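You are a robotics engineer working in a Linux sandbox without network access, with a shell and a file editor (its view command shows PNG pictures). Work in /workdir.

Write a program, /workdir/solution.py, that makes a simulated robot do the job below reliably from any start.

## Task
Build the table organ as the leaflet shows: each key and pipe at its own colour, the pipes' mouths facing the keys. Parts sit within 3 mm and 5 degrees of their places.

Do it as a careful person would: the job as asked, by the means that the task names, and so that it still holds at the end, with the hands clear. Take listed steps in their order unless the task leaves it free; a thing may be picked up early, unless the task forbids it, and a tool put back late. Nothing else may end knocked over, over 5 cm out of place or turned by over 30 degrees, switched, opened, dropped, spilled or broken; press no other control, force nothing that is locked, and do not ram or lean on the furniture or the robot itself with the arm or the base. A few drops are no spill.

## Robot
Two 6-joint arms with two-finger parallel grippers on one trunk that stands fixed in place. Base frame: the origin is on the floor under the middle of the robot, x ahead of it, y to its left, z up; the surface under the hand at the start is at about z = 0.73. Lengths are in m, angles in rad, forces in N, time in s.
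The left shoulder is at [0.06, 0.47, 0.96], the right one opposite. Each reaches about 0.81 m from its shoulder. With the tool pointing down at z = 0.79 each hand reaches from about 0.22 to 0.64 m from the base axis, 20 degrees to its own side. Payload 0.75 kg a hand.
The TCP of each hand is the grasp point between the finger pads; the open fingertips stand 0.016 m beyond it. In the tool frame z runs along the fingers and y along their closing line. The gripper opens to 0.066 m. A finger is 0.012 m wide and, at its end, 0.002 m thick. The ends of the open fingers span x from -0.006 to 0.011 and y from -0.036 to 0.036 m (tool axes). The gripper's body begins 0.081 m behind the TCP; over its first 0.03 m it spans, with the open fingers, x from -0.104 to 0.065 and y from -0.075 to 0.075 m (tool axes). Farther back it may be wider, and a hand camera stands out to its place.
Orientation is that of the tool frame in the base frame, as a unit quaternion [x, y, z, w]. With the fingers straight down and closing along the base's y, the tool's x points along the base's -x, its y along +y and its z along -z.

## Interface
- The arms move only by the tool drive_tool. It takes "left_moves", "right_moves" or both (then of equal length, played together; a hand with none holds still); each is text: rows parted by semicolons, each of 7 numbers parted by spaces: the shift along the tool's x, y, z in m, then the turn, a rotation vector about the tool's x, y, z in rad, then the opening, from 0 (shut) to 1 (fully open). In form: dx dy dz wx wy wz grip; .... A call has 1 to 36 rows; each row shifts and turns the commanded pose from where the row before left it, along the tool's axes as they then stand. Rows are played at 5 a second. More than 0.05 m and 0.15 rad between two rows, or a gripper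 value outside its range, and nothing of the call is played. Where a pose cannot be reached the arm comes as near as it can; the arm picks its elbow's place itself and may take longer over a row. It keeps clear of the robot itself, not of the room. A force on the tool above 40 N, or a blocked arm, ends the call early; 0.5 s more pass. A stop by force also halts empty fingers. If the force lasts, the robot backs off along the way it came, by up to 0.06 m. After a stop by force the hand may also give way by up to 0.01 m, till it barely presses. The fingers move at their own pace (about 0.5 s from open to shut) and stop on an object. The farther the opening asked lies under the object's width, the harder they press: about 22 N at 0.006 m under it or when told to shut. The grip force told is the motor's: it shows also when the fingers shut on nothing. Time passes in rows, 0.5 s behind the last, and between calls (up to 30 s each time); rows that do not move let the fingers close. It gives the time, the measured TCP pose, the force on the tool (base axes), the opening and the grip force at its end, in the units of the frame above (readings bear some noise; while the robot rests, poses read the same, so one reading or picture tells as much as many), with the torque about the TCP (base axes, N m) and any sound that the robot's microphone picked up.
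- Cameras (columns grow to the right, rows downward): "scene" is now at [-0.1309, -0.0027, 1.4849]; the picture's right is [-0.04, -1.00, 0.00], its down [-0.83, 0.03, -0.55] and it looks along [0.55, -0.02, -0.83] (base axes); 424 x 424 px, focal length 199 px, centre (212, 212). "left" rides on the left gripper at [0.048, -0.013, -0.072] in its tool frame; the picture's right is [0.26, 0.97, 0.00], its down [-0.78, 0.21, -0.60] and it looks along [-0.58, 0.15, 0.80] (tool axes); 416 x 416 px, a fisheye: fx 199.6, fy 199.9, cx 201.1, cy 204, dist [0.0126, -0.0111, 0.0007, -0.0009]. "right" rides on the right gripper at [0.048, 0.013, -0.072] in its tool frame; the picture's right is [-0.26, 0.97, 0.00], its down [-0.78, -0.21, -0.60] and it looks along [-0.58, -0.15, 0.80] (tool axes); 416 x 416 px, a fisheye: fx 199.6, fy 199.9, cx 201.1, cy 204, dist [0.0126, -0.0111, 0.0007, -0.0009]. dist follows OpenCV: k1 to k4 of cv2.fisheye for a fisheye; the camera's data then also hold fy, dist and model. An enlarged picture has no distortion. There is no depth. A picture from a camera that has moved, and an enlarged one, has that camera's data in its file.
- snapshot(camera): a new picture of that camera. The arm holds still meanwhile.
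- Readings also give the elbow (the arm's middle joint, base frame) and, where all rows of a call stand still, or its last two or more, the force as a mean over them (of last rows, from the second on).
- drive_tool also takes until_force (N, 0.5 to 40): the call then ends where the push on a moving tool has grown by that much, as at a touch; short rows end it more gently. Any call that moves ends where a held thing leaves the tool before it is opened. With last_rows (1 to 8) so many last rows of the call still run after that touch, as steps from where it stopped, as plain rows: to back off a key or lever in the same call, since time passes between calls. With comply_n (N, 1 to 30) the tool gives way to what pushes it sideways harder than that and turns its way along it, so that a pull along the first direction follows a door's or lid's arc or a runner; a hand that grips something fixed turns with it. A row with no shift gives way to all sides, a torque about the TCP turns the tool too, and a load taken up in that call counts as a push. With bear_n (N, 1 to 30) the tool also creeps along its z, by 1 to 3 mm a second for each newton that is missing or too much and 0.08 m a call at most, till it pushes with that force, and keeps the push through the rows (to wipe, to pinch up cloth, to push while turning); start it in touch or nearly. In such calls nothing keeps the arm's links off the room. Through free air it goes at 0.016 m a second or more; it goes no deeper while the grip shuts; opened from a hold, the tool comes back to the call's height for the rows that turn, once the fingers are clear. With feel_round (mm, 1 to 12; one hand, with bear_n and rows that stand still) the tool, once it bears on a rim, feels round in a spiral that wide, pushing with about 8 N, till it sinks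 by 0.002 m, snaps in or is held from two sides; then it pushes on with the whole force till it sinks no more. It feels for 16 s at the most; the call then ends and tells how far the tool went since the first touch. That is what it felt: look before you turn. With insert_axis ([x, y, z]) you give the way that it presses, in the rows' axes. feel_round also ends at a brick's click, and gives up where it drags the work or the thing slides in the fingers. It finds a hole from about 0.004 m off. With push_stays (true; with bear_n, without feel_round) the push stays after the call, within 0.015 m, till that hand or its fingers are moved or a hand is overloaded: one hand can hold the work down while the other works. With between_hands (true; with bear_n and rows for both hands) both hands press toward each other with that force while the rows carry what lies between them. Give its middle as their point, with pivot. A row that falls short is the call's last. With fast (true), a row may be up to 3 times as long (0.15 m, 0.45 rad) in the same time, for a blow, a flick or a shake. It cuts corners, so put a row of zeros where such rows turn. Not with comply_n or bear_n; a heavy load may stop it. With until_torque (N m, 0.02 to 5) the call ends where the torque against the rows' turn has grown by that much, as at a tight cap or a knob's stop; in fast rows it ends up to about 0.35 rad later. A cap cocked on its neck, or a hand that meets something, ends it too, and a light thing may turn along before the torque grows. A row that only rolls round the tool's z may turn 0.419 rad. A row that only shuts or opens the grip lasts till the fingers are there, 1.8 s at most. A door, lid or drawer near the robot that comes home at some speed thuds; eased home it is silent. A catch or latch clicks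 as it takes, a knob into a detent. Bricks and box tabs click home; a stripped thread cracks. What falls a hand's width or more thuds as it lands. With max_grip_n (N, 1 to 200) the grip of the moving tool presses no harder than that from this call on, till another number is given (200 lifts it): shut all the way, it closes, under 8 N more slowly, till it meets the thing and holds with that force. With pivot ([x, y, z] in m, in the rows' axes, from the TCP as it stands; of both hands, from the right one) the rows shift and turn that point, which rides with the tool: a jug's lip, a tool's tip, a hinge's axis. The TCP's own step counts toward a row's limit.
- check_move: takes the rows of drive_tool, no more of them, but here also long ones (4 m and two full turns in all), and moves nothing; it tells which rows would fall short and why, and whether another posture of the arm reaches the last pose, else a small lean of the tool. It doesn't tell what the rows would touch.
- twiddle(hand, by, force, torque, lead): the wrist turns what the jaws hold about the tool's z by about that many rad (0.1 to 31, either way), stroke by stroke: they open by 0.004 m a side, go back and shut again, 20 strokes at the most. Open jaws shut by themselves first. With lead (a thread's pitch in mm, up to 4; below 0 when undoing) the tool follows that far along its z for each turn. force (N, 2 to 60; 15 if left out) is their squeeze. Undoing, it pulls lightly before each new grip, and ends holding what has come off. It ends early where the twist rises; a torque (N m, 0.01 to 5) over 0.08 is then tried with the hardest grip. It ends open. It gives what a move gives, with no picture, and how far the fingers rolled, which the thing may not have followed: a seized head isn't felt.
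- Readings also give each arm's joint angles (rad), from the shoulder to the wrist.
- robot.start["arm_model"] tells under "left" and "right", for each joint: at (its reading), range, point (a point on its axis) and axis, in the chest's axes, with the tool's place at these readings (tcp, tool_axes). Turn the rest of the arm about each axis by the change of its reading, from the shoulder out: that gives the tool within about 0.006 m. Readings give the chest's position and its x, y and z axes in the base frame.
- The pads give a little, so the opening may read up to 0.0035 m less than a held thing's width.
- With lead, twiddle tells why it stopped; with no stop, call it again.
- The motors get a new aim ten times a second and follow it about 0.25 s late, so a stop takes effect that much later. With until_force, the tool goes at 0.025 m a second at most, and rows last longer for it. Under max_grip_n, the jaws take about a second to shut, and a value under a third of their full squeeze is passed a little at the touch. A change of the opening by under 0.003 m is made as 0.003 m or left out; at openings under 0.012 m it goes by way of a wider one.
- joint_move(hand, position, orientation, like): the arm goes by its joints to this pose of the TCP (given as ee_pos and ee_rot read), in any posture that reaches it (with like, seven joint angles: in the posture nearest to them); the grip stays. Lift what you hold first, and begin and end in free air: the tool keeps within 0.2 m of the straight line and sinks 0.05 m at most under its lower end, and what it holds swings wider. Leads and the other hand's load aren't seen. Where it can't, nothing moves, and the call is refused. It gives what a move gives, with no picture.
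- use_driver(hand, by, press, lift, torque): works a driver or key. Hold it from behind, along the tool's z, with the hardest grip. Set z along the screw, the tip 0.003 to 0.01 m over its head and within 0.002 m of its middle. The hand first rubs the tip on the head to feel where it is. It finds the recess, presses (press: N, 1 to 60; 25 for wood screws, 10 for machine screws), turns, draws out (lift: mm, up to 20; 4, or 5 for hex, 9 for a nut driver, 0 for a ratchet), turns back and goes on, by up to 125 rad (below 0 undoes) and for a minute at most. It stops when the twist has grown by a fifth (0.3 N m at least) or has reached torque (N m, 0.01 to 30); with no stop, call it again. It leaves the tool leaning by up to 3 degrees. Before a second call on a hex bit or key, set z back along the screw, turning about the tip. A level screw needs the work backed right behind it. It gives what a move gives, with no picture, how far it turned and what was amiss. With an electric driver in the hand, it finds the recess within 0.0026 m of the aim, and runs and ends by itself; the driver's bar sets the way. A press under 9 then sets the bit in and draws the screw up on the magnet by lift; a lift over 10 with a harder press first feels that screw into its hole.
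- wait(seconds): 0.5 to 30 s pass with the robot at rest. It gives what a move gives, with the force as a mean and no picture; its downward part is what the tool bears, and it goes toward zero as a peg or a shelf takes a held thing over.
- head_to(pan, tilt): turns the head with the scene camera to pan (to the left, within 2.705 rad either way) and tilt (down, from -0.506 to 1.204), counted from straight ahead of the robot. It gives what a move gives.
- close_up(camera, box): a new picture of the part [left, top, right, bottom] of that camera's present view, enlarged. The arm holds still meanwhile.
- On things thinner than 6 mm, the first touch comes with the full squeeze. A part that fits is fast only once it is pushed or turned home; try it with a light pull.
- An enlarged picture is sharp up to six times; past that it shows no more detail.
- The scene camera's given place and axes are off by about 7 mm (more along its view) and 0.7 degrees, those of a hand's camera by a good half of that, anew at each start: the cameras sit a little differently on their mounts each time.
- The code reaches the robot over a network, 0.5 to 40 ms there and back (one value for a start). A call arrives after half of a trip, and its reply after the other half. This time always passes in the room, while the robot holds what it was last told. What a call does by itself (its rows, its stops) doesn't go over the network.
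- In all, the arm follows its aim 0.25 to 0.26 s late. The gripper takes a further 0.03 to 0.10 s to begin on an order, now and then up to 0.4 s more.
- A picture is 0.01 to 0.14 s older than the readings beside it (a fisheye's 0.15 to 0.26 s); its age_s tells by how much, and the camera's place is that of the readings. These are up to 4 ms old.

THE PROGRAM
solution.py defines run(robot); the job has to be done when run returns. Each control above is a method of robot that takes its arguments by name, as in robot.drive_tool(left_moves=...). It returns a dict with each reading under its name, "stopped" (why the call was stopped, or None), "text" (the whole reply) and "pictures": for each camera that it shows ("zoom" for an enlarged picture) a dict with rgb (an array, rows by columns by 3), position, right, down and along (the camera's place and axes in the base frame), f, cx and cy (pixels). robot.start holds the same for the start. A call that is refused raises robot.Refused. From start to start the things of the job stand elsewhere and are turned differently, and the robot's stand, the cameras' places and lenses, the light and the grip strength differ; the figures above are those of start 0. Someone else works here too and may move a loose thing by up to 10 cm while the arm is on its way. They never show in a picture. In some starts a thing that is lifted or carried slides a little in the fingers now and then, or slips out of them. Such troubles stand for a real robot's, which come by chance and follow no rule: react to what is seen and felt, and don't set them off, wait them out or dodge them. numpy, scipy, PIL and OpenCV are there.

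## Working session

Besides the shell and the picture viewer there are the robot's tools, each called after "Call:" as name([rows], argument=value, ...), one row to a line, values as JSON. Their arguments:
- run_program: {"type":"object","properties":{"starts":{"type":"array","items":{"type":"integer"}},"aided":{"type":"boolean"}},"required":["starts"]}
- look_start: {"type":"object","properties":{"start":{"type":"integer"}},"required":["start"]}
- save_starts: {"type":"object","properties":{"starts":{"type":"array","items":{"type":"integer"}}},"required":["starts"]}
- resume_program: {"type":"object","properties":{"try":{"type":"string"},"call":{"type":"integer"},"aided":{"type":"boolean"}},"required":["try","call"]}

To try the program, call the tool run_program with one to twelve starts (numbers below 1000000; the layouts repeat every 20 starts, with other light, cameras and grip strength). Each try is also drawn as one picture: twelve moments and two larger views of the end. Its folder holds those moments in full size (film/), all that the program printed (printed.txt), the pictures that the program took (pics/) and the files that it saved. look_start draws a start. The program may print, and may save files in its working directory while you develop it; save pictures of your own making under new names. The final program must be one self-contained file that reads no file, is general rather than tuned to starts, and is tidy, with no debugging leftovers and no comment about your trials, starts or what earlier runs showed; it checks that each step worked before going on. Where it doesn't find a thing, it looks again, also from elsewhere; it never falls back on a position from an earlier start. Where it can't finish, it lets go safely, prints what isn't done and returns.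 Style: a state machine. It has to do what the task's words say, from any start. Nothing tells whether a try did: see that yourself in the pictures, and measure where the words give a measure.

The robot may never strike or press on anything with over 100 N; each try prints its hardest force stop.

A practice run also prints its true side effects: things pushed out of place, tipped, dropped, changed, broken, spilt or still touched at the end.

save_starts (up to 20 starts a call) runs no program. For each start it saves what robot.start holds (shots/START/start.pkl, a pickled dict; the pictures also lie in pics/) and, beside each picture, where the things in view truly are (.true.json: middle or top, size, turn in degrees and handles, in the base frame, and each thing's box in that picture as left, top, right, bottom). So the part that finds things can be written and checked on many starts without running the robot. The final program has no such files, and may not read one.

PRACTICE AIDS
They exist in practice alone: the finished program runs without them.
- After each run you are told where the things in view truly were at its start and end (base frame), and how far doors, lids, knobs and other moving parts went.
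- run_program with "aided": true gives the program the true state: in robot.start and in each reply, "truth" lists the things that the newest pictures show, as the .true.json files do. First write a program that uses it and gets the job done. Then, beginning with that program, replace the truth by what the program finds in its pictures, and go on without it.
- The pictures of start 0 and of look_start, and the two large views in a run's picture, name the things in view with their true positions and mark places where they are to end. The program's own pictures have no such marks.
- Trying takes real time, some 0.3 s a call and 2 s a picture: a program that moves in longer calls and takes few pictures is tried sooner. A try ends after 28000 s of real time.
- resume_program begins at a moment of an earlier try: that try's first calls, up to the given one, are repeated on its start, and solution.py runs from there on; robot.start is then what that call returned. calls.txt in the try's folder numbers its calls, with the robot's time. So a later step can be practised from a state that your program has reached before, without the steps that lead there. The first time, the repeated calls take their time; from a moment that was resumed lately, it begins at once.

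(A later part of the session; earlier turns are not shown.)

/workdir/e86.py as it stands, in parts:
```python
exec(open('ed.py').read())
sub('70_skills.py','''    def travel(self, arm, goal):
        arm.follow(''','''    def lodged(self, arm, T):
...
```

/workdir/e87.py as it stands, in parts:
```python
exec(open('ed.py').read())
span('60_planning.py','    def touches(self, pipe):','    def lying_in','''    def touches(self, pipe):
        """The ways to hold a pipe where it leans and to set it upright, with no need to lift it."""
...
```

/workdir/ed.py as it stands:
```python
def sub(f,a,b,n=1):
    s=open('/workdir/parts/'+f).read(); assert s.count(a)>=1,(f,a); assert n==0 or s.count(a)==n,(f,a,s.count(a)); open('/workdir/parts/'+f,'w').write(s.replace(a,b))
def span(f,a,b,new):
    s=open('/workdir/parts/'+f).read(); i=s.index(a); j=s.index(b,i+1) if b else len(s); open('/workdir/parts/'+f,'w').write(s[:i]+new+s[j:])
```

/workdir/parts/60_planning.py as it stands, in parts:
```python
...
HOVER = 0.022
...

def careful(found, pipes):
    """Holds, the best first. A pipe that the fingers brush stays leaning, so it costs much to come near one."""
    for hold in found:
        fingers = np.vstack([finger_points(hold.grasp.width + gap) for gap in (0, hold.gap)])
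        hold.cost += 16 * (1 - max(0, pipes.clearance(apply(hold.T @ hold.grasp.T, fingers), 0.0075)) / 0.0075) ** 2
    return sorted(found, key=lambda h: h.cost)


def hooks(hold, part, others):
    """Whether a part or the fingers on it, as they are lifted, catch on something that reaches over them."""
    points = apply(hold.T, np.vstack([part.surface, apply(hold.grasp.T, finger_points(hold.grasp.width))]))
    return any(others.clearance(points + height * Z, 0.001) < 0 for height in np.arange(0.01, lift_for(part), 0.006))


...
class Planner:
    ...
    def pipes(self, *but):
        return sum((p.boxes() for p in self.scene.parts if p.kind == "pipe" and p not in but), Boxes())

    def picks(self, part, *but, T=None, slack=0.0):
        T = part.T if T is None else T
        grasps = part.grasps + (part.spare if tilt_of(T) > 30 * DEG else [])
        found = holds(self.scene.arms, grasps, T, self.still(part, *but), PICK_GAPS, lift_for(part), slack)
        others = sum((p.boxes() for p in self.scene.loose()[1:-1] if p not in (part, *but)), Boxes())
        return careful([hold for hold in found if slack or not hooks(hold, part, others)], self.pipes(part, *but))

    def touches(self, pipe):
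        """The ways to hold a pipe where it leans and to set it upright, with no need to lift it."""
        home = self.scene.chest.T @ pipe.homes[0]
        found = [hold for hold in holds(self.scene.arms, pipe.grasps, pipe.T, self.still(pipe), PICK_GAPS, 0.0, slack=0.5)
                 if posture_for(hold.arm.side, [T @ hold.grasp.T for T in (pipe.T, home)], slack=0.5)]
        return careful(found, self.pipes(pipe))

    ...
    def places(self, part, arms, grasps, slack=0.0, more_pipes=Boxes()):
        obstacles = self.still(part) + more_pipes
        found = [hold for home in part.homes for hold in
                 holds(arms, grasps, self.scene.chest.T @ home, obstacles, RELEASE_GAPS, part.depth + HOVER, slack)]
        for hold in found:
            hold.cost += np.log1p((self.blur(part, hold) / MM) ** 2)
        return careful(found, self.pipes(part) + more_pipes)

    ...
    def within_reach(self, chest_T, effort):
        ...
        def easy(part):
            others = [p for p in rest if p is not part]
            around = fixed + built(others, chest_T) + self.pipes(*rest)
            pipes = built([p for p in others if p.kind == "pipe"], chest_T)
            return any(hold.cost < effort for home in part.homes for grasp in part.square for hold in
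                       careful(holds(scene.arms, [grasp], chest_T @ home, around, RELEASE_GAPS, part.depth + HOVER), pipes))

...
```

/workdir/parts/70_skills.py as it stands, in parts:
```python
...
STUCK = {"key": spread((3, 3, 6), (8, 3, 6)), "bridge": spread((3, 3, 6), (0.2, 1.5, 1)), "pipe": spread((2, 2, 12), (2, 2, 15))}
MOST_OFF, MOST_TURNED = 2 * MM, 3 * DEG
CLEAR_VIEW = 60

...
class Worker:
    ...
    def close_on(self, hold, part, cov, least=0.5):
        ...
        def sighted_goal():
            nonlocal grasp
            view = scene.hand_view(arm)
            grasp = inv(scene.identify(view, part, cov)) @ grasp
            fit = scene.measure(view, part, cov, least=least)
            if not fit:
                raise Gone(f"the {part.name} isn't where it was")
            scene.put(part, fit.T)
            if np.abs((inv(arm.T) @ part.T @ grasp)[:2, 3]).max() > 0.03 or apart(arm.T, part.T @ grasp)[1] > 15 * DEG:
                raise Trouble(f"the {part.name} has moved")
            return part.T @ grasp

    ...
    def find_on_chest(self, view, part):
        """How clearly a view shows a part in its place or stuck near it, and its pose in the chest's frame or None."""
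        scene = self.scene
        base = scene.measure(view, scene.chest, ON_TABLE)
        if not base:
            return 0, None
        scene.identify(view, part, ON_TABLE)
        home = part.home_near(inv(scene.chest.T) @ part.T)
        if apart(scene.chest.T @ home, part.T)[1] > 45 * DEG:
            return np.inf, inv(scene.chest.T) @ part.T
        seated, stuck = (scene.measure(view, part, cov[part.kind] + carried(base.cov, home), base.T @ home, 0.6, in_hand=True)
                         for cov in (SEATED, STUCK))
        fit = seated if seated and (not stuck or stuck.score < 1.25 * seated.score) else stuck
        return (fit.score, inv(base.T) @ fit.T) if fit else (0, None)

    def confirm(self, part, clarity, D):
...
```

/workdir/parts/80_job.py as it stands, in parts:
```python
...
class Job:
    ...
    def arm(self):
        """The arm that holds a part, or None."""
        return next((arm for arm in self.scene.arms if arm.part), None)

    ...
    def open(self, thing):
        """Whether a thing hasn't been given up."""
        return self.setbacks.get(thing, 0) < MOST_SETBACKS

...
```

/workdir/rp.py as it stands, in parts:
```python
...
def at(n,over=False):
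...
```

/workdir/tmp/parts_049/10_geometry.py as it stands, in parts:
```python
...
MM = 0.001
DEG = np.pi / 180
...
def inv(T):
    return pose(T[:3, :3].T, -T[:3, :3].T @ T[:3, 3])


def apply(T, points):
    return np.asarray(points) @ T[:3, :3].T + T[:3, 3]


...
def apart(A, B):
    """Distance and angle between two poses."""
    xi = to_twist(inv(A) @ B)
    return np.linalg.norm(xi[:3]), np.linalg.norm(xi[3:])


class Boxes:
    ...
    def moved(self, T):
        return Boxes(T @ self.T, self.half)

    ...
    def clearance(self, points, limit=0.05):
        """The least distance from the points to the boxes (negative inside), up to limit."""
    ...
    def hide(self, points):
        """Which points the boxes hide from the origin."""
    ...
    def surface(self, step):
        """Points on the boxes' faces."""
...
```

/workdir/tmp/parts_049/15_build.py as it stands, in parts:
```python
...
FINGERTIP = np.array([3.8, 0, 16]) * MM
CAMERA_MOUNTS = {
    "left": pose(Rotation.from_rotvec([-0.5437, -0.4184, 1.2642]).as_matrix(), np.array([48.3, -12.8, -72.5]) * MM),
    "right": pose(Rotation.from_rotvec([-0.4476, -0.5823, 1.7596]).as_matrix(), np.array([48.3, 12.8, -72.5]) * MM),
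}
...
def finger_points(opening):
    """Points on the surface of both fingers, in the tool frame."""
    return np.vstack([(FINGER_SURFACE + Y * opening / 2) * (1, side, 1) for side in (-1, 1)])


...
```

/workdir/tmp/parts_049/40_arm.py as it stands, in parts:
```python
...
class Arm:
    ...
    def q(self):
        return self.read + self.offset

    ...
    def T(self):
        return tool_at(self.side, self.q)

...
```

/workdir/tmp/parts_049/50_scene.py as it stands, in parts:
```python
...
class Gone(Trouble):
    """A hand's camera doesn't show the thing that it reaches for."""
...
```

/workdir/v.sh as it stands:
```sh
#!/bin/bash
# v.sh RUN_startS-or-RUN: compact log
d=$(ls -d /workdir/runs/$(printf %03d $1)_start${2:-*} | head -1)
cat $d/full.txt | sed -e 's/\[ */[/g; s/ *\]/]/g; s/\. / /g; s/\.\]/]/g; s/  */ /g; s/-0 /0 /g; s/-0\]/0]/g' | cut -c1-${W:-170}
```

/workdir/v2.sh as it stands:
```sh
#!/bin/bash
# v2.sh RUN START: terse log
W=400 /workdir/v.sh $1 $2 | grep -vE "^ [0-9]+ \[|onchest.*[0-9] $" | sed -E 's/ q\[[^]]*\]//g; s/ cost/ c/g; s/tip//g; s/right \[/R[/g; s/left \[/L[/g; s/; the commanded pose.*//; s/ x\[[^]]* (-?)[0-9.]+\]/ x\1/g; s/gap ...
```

```bash
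cd /workdir && cat dev/debug.py | head -120; W=170 ./v2.sh 50 338 | tail -40
```

```text
# ======== development only
import pickle, time, traceback, os, warnings
warnings.filterwarnings("ignore",message="Gimbal")
np.set_printoptions(suppress=True,linewidth=220,precision=2)
DBG={'n':0,'moves':[],'truth':{},'fits':[],'steps':[],'calls':0,'t':0,'pic':0}
def _tw(t):
    n=t['name']; w=n.split(); T=flat(*t['centre'],t['yaw']*DEG)
    if 'chest' in n: return 'chest',T@shift(z=.027),t['tilt']
    if 'rail' in n: return 'key rail',T@shift(z=-.0185),t['tilt']
    if 'rack' in n: return 'pipe rack',T@shift(z=-.02),t['tilt']
    if w[-1]=='key': return w[0]+' key',T@shift(z=-.008),t['tilt']
    if w[-1]=='pipe' and w[0] in COLOURS: return w[0]+' pipe',T@shift(0,.0015,-PIPE_HEIGHTS[COLOURS.index(w[0])]/2e3),t['tilt']
    return n,T,t['tilt']
class Spy:
    def __init__(s,r): s.r=r; s.start=r.start; s.Refused=r.Refused
    def __getattr__(s,n):
        def f(**k):
            DBG['calls']+=1
            try: r=getattr(s.r,n)(**k)
            except s.Refused as e: print('  REFUSED',DBG['calls'],n,str(e)[:200]); DBG['calls']-=1; raise
            DBG['t']=r.get('t',DBG['t']); DBG['reply']=r
            if r.get('pictures'): DBG['pic']=DBG['calls']
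            if r.get('stopped'): print('  STOPPED',DBG['calls'],n,r['stopped'])
            if n in('joint_move','drive_tool') and any(w in r['text'].lower() for w in('thud','short','click','heard')): print('  TEXT',DBG['calls'],r['text'][:260].replace('\n',' '))
            if 'truth' in r: DBG['truth']={a:(b,c) for a,b,c in map(_tw,r['truth'])}
            return r
        return f
def _wrap(cls,name,after):
    old=getattr(cls,name)
    def new(*a,**k):
        r=old(*a,**k); after(r,*a,**k); return r
    setattr(cls,name,new)
_old_note=Arm.note
def _note(s,reply):
    b=s.read; r=_old_note(s,reply); DBG['moves'].append((s.side,s.command.copy(),b,s.read.copy(),s.part is not None,DBG['calls'],reply[s.side+'_contact_force'])); return r
Arm.note=_note
_old_step=Arm.step
def _step(s,q,direction,way=None):
    try: _old_step(s,q,direction,way)
    finally:
        m=(tool_at(s.side,q)-s.T)[:3,3]*1e3; DBG['steps'].append((DBG['calls'],s.part is not None,m@direction,np.linalg.norm(m)))
        if np.linalg.norm(m)>4: print('   miss [%d]'%DBG['calls'],m.round(1),'along %.1f'%(m@direction))
Arm.step=_step
_old_locate=locate
def locate(view,shape,T,cov,cover,tries=2):
    f=_old_locate(view,shape,T,cov,cover,tries); DBG['last']=(T,cov,cover,f.T.copy(),f.share,f.found); return f
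def _measured(r,scene,view,thing,*a,**k):
    T,cov,cover,Tf,share,found=DBG['last']
    DBG['fits'].append(dict(pic=DBG['pic'],name=thing.name,T0=T,cov=cov,cover=(cover.T.astype('f4'),cover.half.astype('f4')),T=Tf,share=share,found=found,cam=view.T,ok=r is not None,truth=DBG['truth'].get(thing.name),white=scene.white))
    if r is None and DBG.get('loud') and found>=20 and share>.3: print('   nofit',DBG['pic'],thing.name,'%.2f'%share,found)
_wrap(Scene,'measure',_measured)
def _sighted(D,w,arm):
    p=arm.part; home=min(p.homes,key=lambda H:apart(H,D)[1]); m=(apply(D,p.feet)-apply(home,p.feet))*1e3; F=DBG['fits'][-4:]; tr=''
    if p.name in DBG['truth'] and 'chest' in DBG['truth']: tr='true %s'%((inv(DBG['truth']['chest'][0])@DBG['truth'][p.name][0]@inv(home))[:3,3]*0+(apply(inv(DBG['truth']['chest'][0])@DBG['truth'][p.name][0],p.feet.mean(0))-apply(home,p.feet.mean(0)))*1e3).round(0)
    print('   %d'%DBG['pic'],m[0].round(1),m[1].round(1),'rot',(to_twist(inv(home)@D)[3:]/DEG).round(1),' '.join('%.2f'%f['share'] for f in F),tr)
_wrap(Worker,'sight_over_chest',_sighted)
def _desc(h): 
    g=h.grasp.T; return '%s tip%s z%s x%s q%s gap%.0f cost%.2f'%(h.arm.side,(apply(g,FINGERTIP)*1e3).round(0),g[:3,2].round(1),g[:3,0].round(1),h.qs[0].round(1),h.gap*1e3,h.cost)
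_wrap(Planner,'first_hold',lambda h,s,p,*a:print('[%d %.0fs] %s:'%(DBG['calls'],DBG['t'],p.name),_desc(h)))
_wrap(Planner,'next_holds',lambda hs,s,a:print('  next [%d]'%DBG['calls'],' | '.join(_desc(h) for h in hs)))
_wrap(Planner,'pull',lambda r,s:r and print('pull [%d]'%DBG['calls'],_desc(r[0]),(r[1].T-r[0].T)[:2,3]*1e3))
_wrap(Planner,'aside_hold',lambda h,s,p,k:print('aside [%d]'%DBG['calls'],p.name,_desc(h)))
_wrap(Worker,'set_down',lambda r,w,a,k:print('  set down [%d]'%DBG['calls'],a.T[:3,3]*1e3))
_wrap(Worker,'close_on',lambda r,w,h,p,*a:print('  closed [%d] w%.1f'%(DBG['calls'],h.arm.width*1e3),'off',(to_twist(inv(h.grasp.T)@r)/np.r_[[MM]*3,[DEG]*3]).round(1)))
_wrap(Worker,'calibrate',lambda r,w:print('calibrated [%d]'%DBG['calls'],[(a.offset*1e3).round(0) for a in w.scene.arms],[(to_twist(inv(CAMERA_MOUNTS[a.side])@a.mount)*1e3).round(1) for a in w.scene.arms],(to_twist(w.scene.head_error)*1e3).round(1),w.scene.chest.T[:2,3]*1e3,round(yaw_of(w.scene.chest.T)/DEG,1)))
_wrap(Worker,'straighten',lambda r,w,h,p:print('  straightened [%d]'%DBG['calls'],p.name,_desc(h)))
_old_slid=slid
def slid(view,shape,fit,cov,cover):
    o=_old_slid(view,shape,fit,cov,cover)
    if apart(o.T,fit.T)[0]>.005: print('  SLID',DBG['pic'],'%.0fmm %.2f/%d -> %.2f/%d'%(apart(o.T,fit.T)[0]*1e3,fit.share,fit.found,o.share,o.found))
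    return o
def _verified(r,job):
    p=job.part; H=p.home_near(p.seat); print('  SEATED [%d]'%DBG['calls'],p.name,(to_twist(inv(H)@p.seat)/np.r_[[MM]*3,[DEG]*3]).round(1),'%.2f'%DBG['fits'][-1]['share'])
def _found(r,w,view,p):
    D=r[1]
    F=DBG['fits'][-2:]
    print('   onchest %d'%DBG['pic'],p.name,None if D is None else (to_twist(inv(p.home_near(D))@D)/np.r_[[MM]*3,[DEG]*3]).round(1),' '.join('%.2f/%d'%(f['share'],f['found']) for f in F),'' if D is not None and in_place(p,D) else 'BAD')
_wrap(Worker,'find_on_chest',_found)
_wrap(Job,'survey',lambda r,j:print('survey [%d] missing'%DBG['calls'],[t.name for t in j.scene.missing()],'chest',j.scene.chest.T[:2,3]*1e3,'%.1f'%(yaw_of(j.scene.chest.T)/DEG)))
_wrap(Job,'look_around',lambda r,j:print('looked [%d] missing'%DBG['calls'],[t.name for t in j.scene.missing()]))
def _skip(r,j,robot):
    for i,p in enumerate(j.scene.parts):
        if i not in TODO: j.setbacks[p]=MOST_SETBACKS
_wrap(Job,'__init__',_skip)
_wrap(Job,'count',lambda r,j,t:isinstance(t,(Trouble,str)) or traceback.print_exc(file=__import__('sys').stdout))
_wrap(Scene,'identify',lambda r,sc,v,t,*a,**k:np.allclose(r,np.eye(4)) or print('  TWIN',DBG['pic'],t.name,(to_twist(r)[3:]/DEG).round(0),t.support))
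_wrap(Scene,'discover',lambda r,sc,v,t,f:t.handled and print('  found',DBG['pic'],t.name,(t.T[:3,3]*1e3).round(0),(Rotation.from_matrix(t.T[:3,:3]).as_euler('ZXY')/DEG).round(0),'%.2f'%f.share,t.support))
_wrap(Worker,'near_view',lambda v,w,p:print('  near',DBG['pic'],p.name,'facing %.2f'%p.front.facing(inv(v.T)@p.T,Boxes()).mean()))
_wrap(Worker,'examine',lambda r,w,p:len(p.support)>1 and print('  examined',p.name,p.support))
TODO=range(18)
QUIET=True
_old_run=run
def run(robot):
    import sys,io
    t=time.time(); out=sys.stdout; DBG['loud']=1; sys.stdout=open('full.txt','w',buffering=1)
    try: _old_run(Spy(robot))
    except Exception: traceback.print_exc(file=__import__('sys').stdout)
    pickle.dump({k:DBG[k] for k in('moves','fits','steps')},open('log.pkl','wb')); print('real %.0fs cpu %.0fs'%(time.time()-t,time.process_time()))
    sys.stdout.close(); sys.stdout=out; txt=open('full.txt').read().splitlines()
    print('\n'.join([l[:150] for l in txt[:-3] if l.startswith(('Setback','Traceback'))][:12]+[l[:200] for l in txt[-2:-1]]))
 examined yellow pipe [0 0 -0.25 -0.63]
[1403 1422s] yellow pipe: R[0 0 161] z[0 -0.6 -0.8] x- g16 c0.19
 nofit 1414 yellow pipe 0.38 49
 nofit 1414 yellow pipe 0.37 40
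 nofit 1414 yellow pipe 0.43 50
 nofit 1414 yellow pipe 0.35 47
 nofit 1414 yellow pipe 0.38 49
 nofit 1415 yellow pipe 0.48 24
 found 1415 yellow pipe [477 -81 786] [170 0 0] 0.96 [0 0 0 -0.68]
Setback: the yellow pipe isn't where it was.
survey [1424] missing [] chest [434.32 -16.45] 169.5
 onchest 1425 orange pipe [0 0 0.5 -0.2 -1.9 -2.7] 0.82/64 0.84/66 BAD
 near 1431 orange pipe facing 0.91
 onchest 1431 orange pipe [0.5 0.2 1.2 0.6 -1.6 -2.2] 0.70/38 0.80/44 BAD
Setback: the orange pipe doesn't sit right.
survey [1439] missing [] chest [434.33 -16.45] 169.5
 miss [1451] [-0.8 1.2 4.4] along -4.3
 miss [1455] [0.9 -1.5 -3.7] along 3.8
 closed [1460] w24.1
 straightened [1477] orange pipe R[0 0 176] z[-0.6 0 -0.8] x g16 c0.18
[1488 1496s] teal pipe: L[0 0 140] z[0.3 0 -0.9] x g16 c0.09
 closed [1503] w21.7
 next [1506] L[0 0 139] z[0.3 0 -0.9] x g14 c0.49 | R[0 0 100] z[-0.8 0 -0.6] x g14 c0.00
 closed [1528] w21.7
 next [1535] R[-1 0 100] z[-0.8 0 -0.6] x g14 c0.63
[1562 1584s] blue pipe: L[0 0 130] z[0.6 0 -0.8] x- g16 c0.20
 closed [1581] w21.0
 next [1584] L[0 0 130] z[0.6 0 -0.8] x- g14 c0.43 | R[0 0 89] z[-0.8 0 -0.6] x g14 c0.00
 closed [1605] w20.8
 next [1613] R[0 0 89] z[-0.8 0 -0.6] x g14 c0.60
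[1640 1665s] purple pipe: L[0 0 98] z[-0.3 0 -0.9] x- g16 c0.14
 closed [1660] w20.1
 next [1663] L[0 0 98] z[-0.3 0 -0.9] x- g14 c0.56
[1692 1715s] pink pipe: L[0 0 74] z[0.8 0 -0.6] x g16 c0.42
 closed [1706] w19.3
 next [1709] L[0 0 74] z[0.8 0 -0.6] x g14 c0.36 | R[0 0 115] z[-0.6 0 -0.8] x- g14 c0.00
 closed [1730] w19.3
 next [1738] R[1 0 115] z[-0.6 0 -0.8] x- g14 c0.44
Not in place: yellow pipe.
real 1948s cpu 322s
```

```bash
cd /workdir && grep -n "onchest" runs/050_start354/full.txt | tail -42 | cut -c1-170
```

```text
138:   onchest 795 key rail [-1.9 -0.5  1.7  0.   0.2  0.2] 0.80/179 0.92/203 BAD
139:   onchest 801 key rail [ 0.  -0.4 -0.   0.1 -0.  -0. ] 0.93/155 0.94/156 
140:   onchest 802 key rail [ 0.  -0.4 -0.   0.1 -0.  -0. ] 0.94/156 0.94/156 
150:   onchest 862 pipe rack [-0.4  0.4  0.3  0.  -0.   0. ] 0.98/406 0.98/405 
151:   onchest 869 key rail [-0.1 -0.4 -0.   0.1 -0.  -0. ] 0.90/150 0.92/152 
152:   onchest 869 pipe rack [-0.4  0.3  0.2 -0.  -0.   0. ] 0.99/261 0.99/263 
162:   onchest 944 red pipe [-0.1 -0.1  0.  -0.1 -0.1 -0.4] 0.91/164 0.91/163 
174:   onchest 1027 orange pipe [ 0.1  0.  -0.6  0.4  1.3  0.1] 0.76/129 0.80/137 BAD
175:   onchest 1034 orange pipe [-0.1 -0.1 -0.1  0.5  1.1 -0.1] 0.95/104 0.96/104 
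188:   onchest 1124 yellow pipe [-0.2 -0.2 -0.3 -0.3  0.1 -0.4] 0.84/144 0.85/144 
198:   onchest 1180 green pipe [-0.3  0.2 -0.5 -0.2 -0.4  0.1] 0.74/113 0.75/114 
199:   onchest 1186 red pipe [-0.   0.   0.2  0.  -0.5 -0.6] 0.88/67 0.88/67 
200:   onchest 1186 orange pipe [-0.   0.1 -0.1  0.7  1.   0.4] 0.97/70 0.99/70 
201:   onchest 1186 yellow pipe [-2.7  6.2 37.5 -0.2 -0.5 -1.6] 0.68/44 0.75/66 BAD
202:   onchest 1186 green pipe [-0.1  0.1  0.3 -0.  -0.7 -0.4] 0.88/90 0.89/91 
204:   onchest 1192 yellow pipe [-0.   0.1  0.  -0.2  0.1  1.1] 0.70/62 0.73/63 
248:   onchest 1431 yellow pipe [-0.   0.  -0.5 -0.9 -0.2 -0.6] 0.87/121 0.83/115 
249:   onchest 1437 red pipe [ 0.   0.2  0.5  2.  -1.  -0.9] 0.83/65 0.86/65 BAD
250:   onchest 1437 orange pipe [ 0.   0.1  0.1 -0.2 -0.4  2.4] 0.67/49 0.67/48 
251:   onchest 1437 yellow pipe [-0.1  0.2  0.2 -0.4 -0.4 -0.9] 0.91/62 0.93/63 
252:   onchest 1437 green pipe [-0.1  0.1  0.2 -0.2 -0.5  1.8] 0.91/94 0.91/93 
254:   onchest 1443 red pipe [ 0.1 -0.3  1.   1.  -0.9  0.6] 0.74/72 0.74/73 BAD
263:   onchest 1490 red pipe [-0.3 -0.   0.1  1.  -0.5 -0.1] 0.91/105 0.91/106 BAD
264:   onchest 1496 red pipe [-0.   0.3  0.4  1.1 -0.9  0.7] 0.87/65 0.88/66 BAD
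266:   onchest 1503 red pipe [-0.2 -0.1  0.5  0.3 -0.7  0.7] 0.72/67 0.73/69 
273:   onchest 1541 red pipe [-0.3  0.  -0.4 -0.3 -0.2  0.6] 0.90/129 0.90/129 
274:   onchest 1546 red pipe [-0.   0.3  0.1 -0.3 -0.5 -0.6] 0.87/66 0.88/67 
275:   onchest 1546 orange pipe [ 0.   0.   0.1 -0.2 -0.4  1.7] 0.99/72 0.96/69 
276:   onchest 1546 yellow pipe [-0.   0.   0.1 -0.3 -0.3 -1. ] 0.91/62 0.93/63 
277:   onchest 1546 green pipe [-0.1 -0.   0.1 -0.2 -0.4  1.9] 0.89/91 0.91/93 
288:   onchest 1601 teal pipe [-0.1  0.1 -0.3 -0.6 -0.2 -0.7] 0.78/99 0.77/97 
296:   onchest 1645 blue pipe [-0.1  0.3 -0.4 -0.6 -0.2  1.4] 0.82/99 0.84/98 
304:   onchest 1688 purple pipe [ 0.   0.1 -0.5 -0.6  0.2  0. ] 0.84/91 0.85/91 
312:   onchest 1732 pink pipe [-0.1  0.  -0.2 -0.4 -0.1 -0.1] 0.78/81 0.79/82 
313:   onchest 1739 red pipe [-0.   0.3  0.2 -0.1 -0.6 -0.5] 0.87/66 0.87/66 
314:   onchest 1739 orange pipe [ 0.   0.   0.2 -0.1 -0.5  1.6] 0.94/68 0.94/68 
315:   onchest 1739 yellow pipe [-0.   0.1  0.2 -0.1 -0.5 -1. ] 0.93/62 0.93/62 
316:   onchest 1739 green pipe [-0.   0.1  0.2 -0.  -0.5  2.3] 0.99/69 1.00/69 
317:   onchest 1739 teal pipe [ 0.   0.1  0.3 -0.1 -0.6 -0.1] 0.97/61 0.97/61 
318:   onchest 1739 blue pipe [-0.   0.4  0.3 -0.1 -0.6 -0.3] 0.97/59 0.98/60 
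319:   onchest 1739 purple pipe [ 0.   0.2  0.2 -0.1 -0.4  0.1] 0.98/57 0.95/55 
320:   onchest 1739 pink pipe [-0.1  0.2  0.5  0.1 -0.6 -0.6] 0.97/76 0.96/76 
```

```bash
cd /workdir && W=150 ./v2.sh 50 312 | sed -n '/^\[13/,$p' | grep -v nofit | head -50; head -30 show.py
```

```text
exec(open('lib.py').read())
import os
_a=sys.argv[1].split('.'); run=sorted(glob.glob('runs/%03d_start%s'%(int(_a[0]),_a[1] if len(_a)>1 else '*')))[0]; L=pickle.load(open(run+'/log.pkl','rb'))
TH={t.name:t for t in make_parts()+[make_chest(),make_stand()]}
_pc=[int(l.split()[0]) for l in open(run+'/calls.txt') if l.split()[-1] in('snapshot','close_up')]
_pf=[f for f in sorted(glob.glob(run+'/pics/*.png'),key=lambda f:int(os.path.basename(f).split('_')[0])) if not os.path.basename(f).startswith('000')]
assert len(_pc)==len(_pf),(len(_pc),len(_pf))
def picfile(n): return _pf[_pc.index(n)]
def viewof(n):
    f=picfile(n); cam=os.path.basename(f)[:-4].split('_')[1]; cam='scene' if cam=='zoom' else cam
    return View(loadpic(f),L['fits'][0]['white'][cam])
if __name__=='__main__':
    ims=[];names=[]
    for n in map(int,sys.argv[2].split(',')):
        v=viewof(n); F=[f for f in L['fits'] if f['pic']==n]; s=832/v.image.shape[0]
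        ims.append(overlay(v,[(TH[f['name']].shape,f['T'],Boxes(*f['cover'])) for f in F],s)); names.append('%d '%n+' '.join('%s %.2f'%(f['name'][:7],f['share']) for f in F))
    c=int(sys.argv[3]) if len(sys.argv)>3 else min(3,len(ims))
    save('tmp/show.png',grid(ims,c,min(832,1500//c),names))
```

```bash
cd /workdir && grep -n "orange pipe" runs/050_start312/full.txt | grep -v nofit | cut -c1-190 | tail -42
```

```text
160:[949 895s] orange pipe: left tip[  0.   0. 136.] z[ 0.9  0.  -0.4] x[-0.4  0.  -0.9] q[-0.3  0.9  1.2  1.1  1.5 -2.1] gap16 cost0.59
167:   onchest 996 orange pipe [ 1.4 -0.1 -1.3 -0.7  0.4  0.1] 0.93/157 0.91/153 BAD
168:   onchest 1002 orange pipe [-0.2 -0.   0.1  0.  -0.1 -0.2] 0.84/118 0.83/116 
179:   onchest 1050 orange pipe [-0.1  0.1  0.1  0.2 -0.2 -0.2] 0.84/118 0.83/116 
227:   onchest 1378 orange pipe [-0.1  0.1  0.5 -1.8  1.7 -0.8] 0.83/115 0.82/114 BAD
234:Setback: the orange pipe doesn't sit right.
236:Setback: the orange pipe isn't where it was.
239:Setback: the orange pipe isn't where it was.
241:Setback: the orange pipe isn't where it was.
243:Setback: the orange pipe isn't where it was.
247:Setback: the orange pipe isn't in the hand as it should be.
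257:   onchest 1579 orange pipe [-0.6  0.4  0.2  0.2 -0.1 -0.7] 0.87/151 0.86/149 
259:   onchest 1586 orange pipe [-0.2  0.1  0.2  0.1 -0.1 -1.1] 0.80/112 0.80/111 
267:   onchest 1587 orange pipe [-0.2  0.1  0.2  0.1 -0.1 -1.1] 0.79/110 0.81/112 
```

```bash
cd /workdir && cat > t80.py <<'E'
exec(open('rp.py').read())
w,v=at(int(ARG[3])); sc=w.scene; pl=w.planner
p=[q for q in sc.parts if q.name==ARG[2]][0]; p.seat=None
def hid(h,p,pipes):
    eye=inv(h.T@h.grasp.T@CAMERA_MOUNTS[h.arm.side]); return pipes.moved(eye).hide(apply(eye@h.T,p.surface)).mean()
print([ (q.name,q.seat is not None) for q in sc.parts[10:]])
for h in pl.touches(p)[:22]:
    g=h.grasp.T; print(h.arm.side,(apply(g,FINGERTIP)*1e3).round(0),g[:3,2].round(1),g[:3,0].round(1),'%.2f'%h.cost,'hid %.2f'%hid(h,p,pl.pipes(p)))
E
python t80.py 50.312 "orange pipe" 1378 2>&1 | tail -24
```

```text
[('red pipe', True), ('orange pipe', False), ('yellow pipe', True), ('green pipe', False), ('teal pipe', True), ('blue pipe', True), ('purple pipe', True), ('pink pipe', True)]
left [  0.   0. 136.] [ 1.   0.  -0.2] [-0.2  0.  -1. ] 18.89 hid 1.00
left [  0.   0. 136.] [ 1.   0.  -0.2] [0.2 0.  1. ] 18.90 hid 0.70
left [  0.   0. 136.] [ 0.9  0.  -0.4] [-0.4  0.  -0.9] 19.38 hid 1.00
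left [  0.   0. 136.] [ 0.9  0.  -0.4] [0.4 0.  0.9] 19.70 hid 0.62
```

```bash
cd /workdir && cp -r parts tmp/parts_050 && cat > e88.py <<'E'
exec(open('ed.py').read())
P='60_planning.py'; S='70_skills.py'
span(P,'def careful(found, pipes):','def hooks(','''def careful(found, part, pipes):
    """Holds, the best first. It costs much to brush a pipe, which then stays leaning, or to have one hide the part from the camera."""
    for hold in found:
        tool, fingers = hold.T @ hold.grasp.T, np.vstack([finger_points(hold.grasp.width + gap) for gap in (0, hold.gap)])
        eye = inv(tool @ CAMERA_MOUNTS[hold.arm.side])
        hold.cost += 16 * (1 - max(0, pipes.clearance(apply(tool, fingers), 0.0075)) / 0.0075) ** 2
        hold.cost += 30 * max(0, pipes.moved(eye).hide(apply(eye @ hold.T, part.surface)).mean() - 0.7)
    return sorted(found, key=lambda h: h.cost)


''')
sub(P,"not hooks(hold, part, others)], self.pipes(part, *but))","not hooks(hold, part, others)], part, self.pipes(part, *but))")
sub(P,"return careful(found, self.pipes(pipe))","return careful(found, pipe, self.pipes(pipe))")
sub(P,"return careful(found, self.pipes(part) + more_pipes)","return careful(found, part, self.pipes(part) + more_pipes)")
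sub(P,"RELEASE_GAPS, part.depth + HOVER), pipes))","RELEASE_GAPS, part.depth + HOVER), part, pipes))")
sub(S,"MOST_OFF, MOST_TURNED = 2 * MM, 3 * DEG\n","MOST_STUCK = 0.02\nMOST_OFF, MOST_TURNED = 2 * MM, 3 * DEG\n")
sub(S,'''        fit = seated if seated and (not stuck or stuck.score < 1.25 * seated.score) else stuck
        return (fit.score, inv(base.T) @ fit.T) if fit else (0, None)
''','''        seated_score = seated.score if seated else 0
        if stuck and stuck.score >= 1.25 * seated_score and apart(base.T @ home, stuck.T)[0] < MOST_STUCK:
            return stuck.score - seated_score, inv(base.T) @ stuck.T
        return seated_score, inv(base.T) @ seated.T if seated else None
''')
sub(S,'''            if not fit:
                raise Gone(f"the {part.name} isn't where it was")
''','''            if not fit or self.planner.pipes(part).clearance(apply(fit.T, part.surface.mean(0, keepdims=True))) < 0:
                raise Gone(f"the {part.name} isn't where it was")
''')
E
python e88.py && ./build.sh dev/debug.py dev/todo.py && sed -n 1,60p parts/10_geometry.py | grep -n "def apart" -A6; grep -n "def clearance" -A12 parts/10_geometry.py; python t80.py 50.312 "orange pipe" 1378 2>&1 | tail -4; cat mall.sh
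```

```text
142:    def clearance(self, points, limit=0.05):
143-        """The least distance from the points to the boxes (negative inside), up to limit."""
144-        lo, hi = points.min(0), points.max(0)
145-        reach = np.einsum("nij,nj->ni", np.abs(self.T[:, :3, :3]), self.half) + limit
146-        close = self.only(((self.T[:, :3, 3] + reach > lo) & (self.T[:, :3, 3] - reach < hi)).all(1))
147-        if not len(close.T):
148-            return limit
149-        d = np.abs(close.local(points)) - close.half[:, None]
150-        deepest = d.max(2).min()
151-        if deepest <= 0 or deepest > limit:
152-            return min(deepest, limit)
153-        return min(limit, np.sqrt((np.maximum(d, 0) ** 2).sum(2).min()))
154-
left [  0.   0. 136.] [ 1.   0.  -0.2] [0.2 0.  1. ] 19.03 hid 0.70
left [  0.   0. 136.] [ 0.9  0.  -0.4] [0.4 0.  0.9] 19.70 hid 0.62
left [  0.   0. 136.] [ 1.   0.  -0.2] [-0.2  0.  -1. ] 27.89 hid 1.00
left [  0.   0. 136.] [ 0.9  0.  -0.4] [-0.4  0.  -0.9] 28.38 hid 1.00
#!/bin/bash
# mall.sh seed [opts]: all layouts in the mock
cd /workdir; export OMP_NUM_THREADS=1; s=$1; shift
python mock.py "$@" $(for n in 9 0 4 7 10 1 2 3 5 6; do echo $n:$s; done) > tmp/ma.txt 2>&1 &
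python mock.py "$@" $(for n in 11 12 16 14 18 8 13 15 17 19; do echo $n:$s; done) > tmp/mb.txt 2>&1; wait
cat tmp/ma.txt tmp/mb.txt | sed "s/can't be taken to its place as it is h[a-z]*/NOWAY/g; s/pull \[[^]]*\]/pull/g" | cut -c1-250
```

```bash
cd /workdir && export OMP_NUM_THREADS=1; (python mock.py 12:5 14:5 > tmp/ma.txt 2>&1 & python mock.py 18:5 3:5 > tmp/mb.txt 2>&1; wait); cat tmp/ma.txt tmp/mb.txt | cut -c1-250
```

```text
12:5 OK calls 1160 70s swaps 10 aside 0 [] {} 
14:5 OK calls 1159 118s swaps 7 aside 2 ['pull [-70.   4.]', 'pull [-70.   4.]'] {"the orange key isn't in the hand as it should be.": 1} 
18:5 OK calls 1201 177s swaps 8 aside 2 ['pull [-104.  -19.]', 'pull [-110.   -0.]', 'pull [-110.   -0.]'] {"the key rail isn't in the hand as it should be.": 1} 
3:5 OK calls 1165 77s swaps 10 aside 0 [] {} 
```

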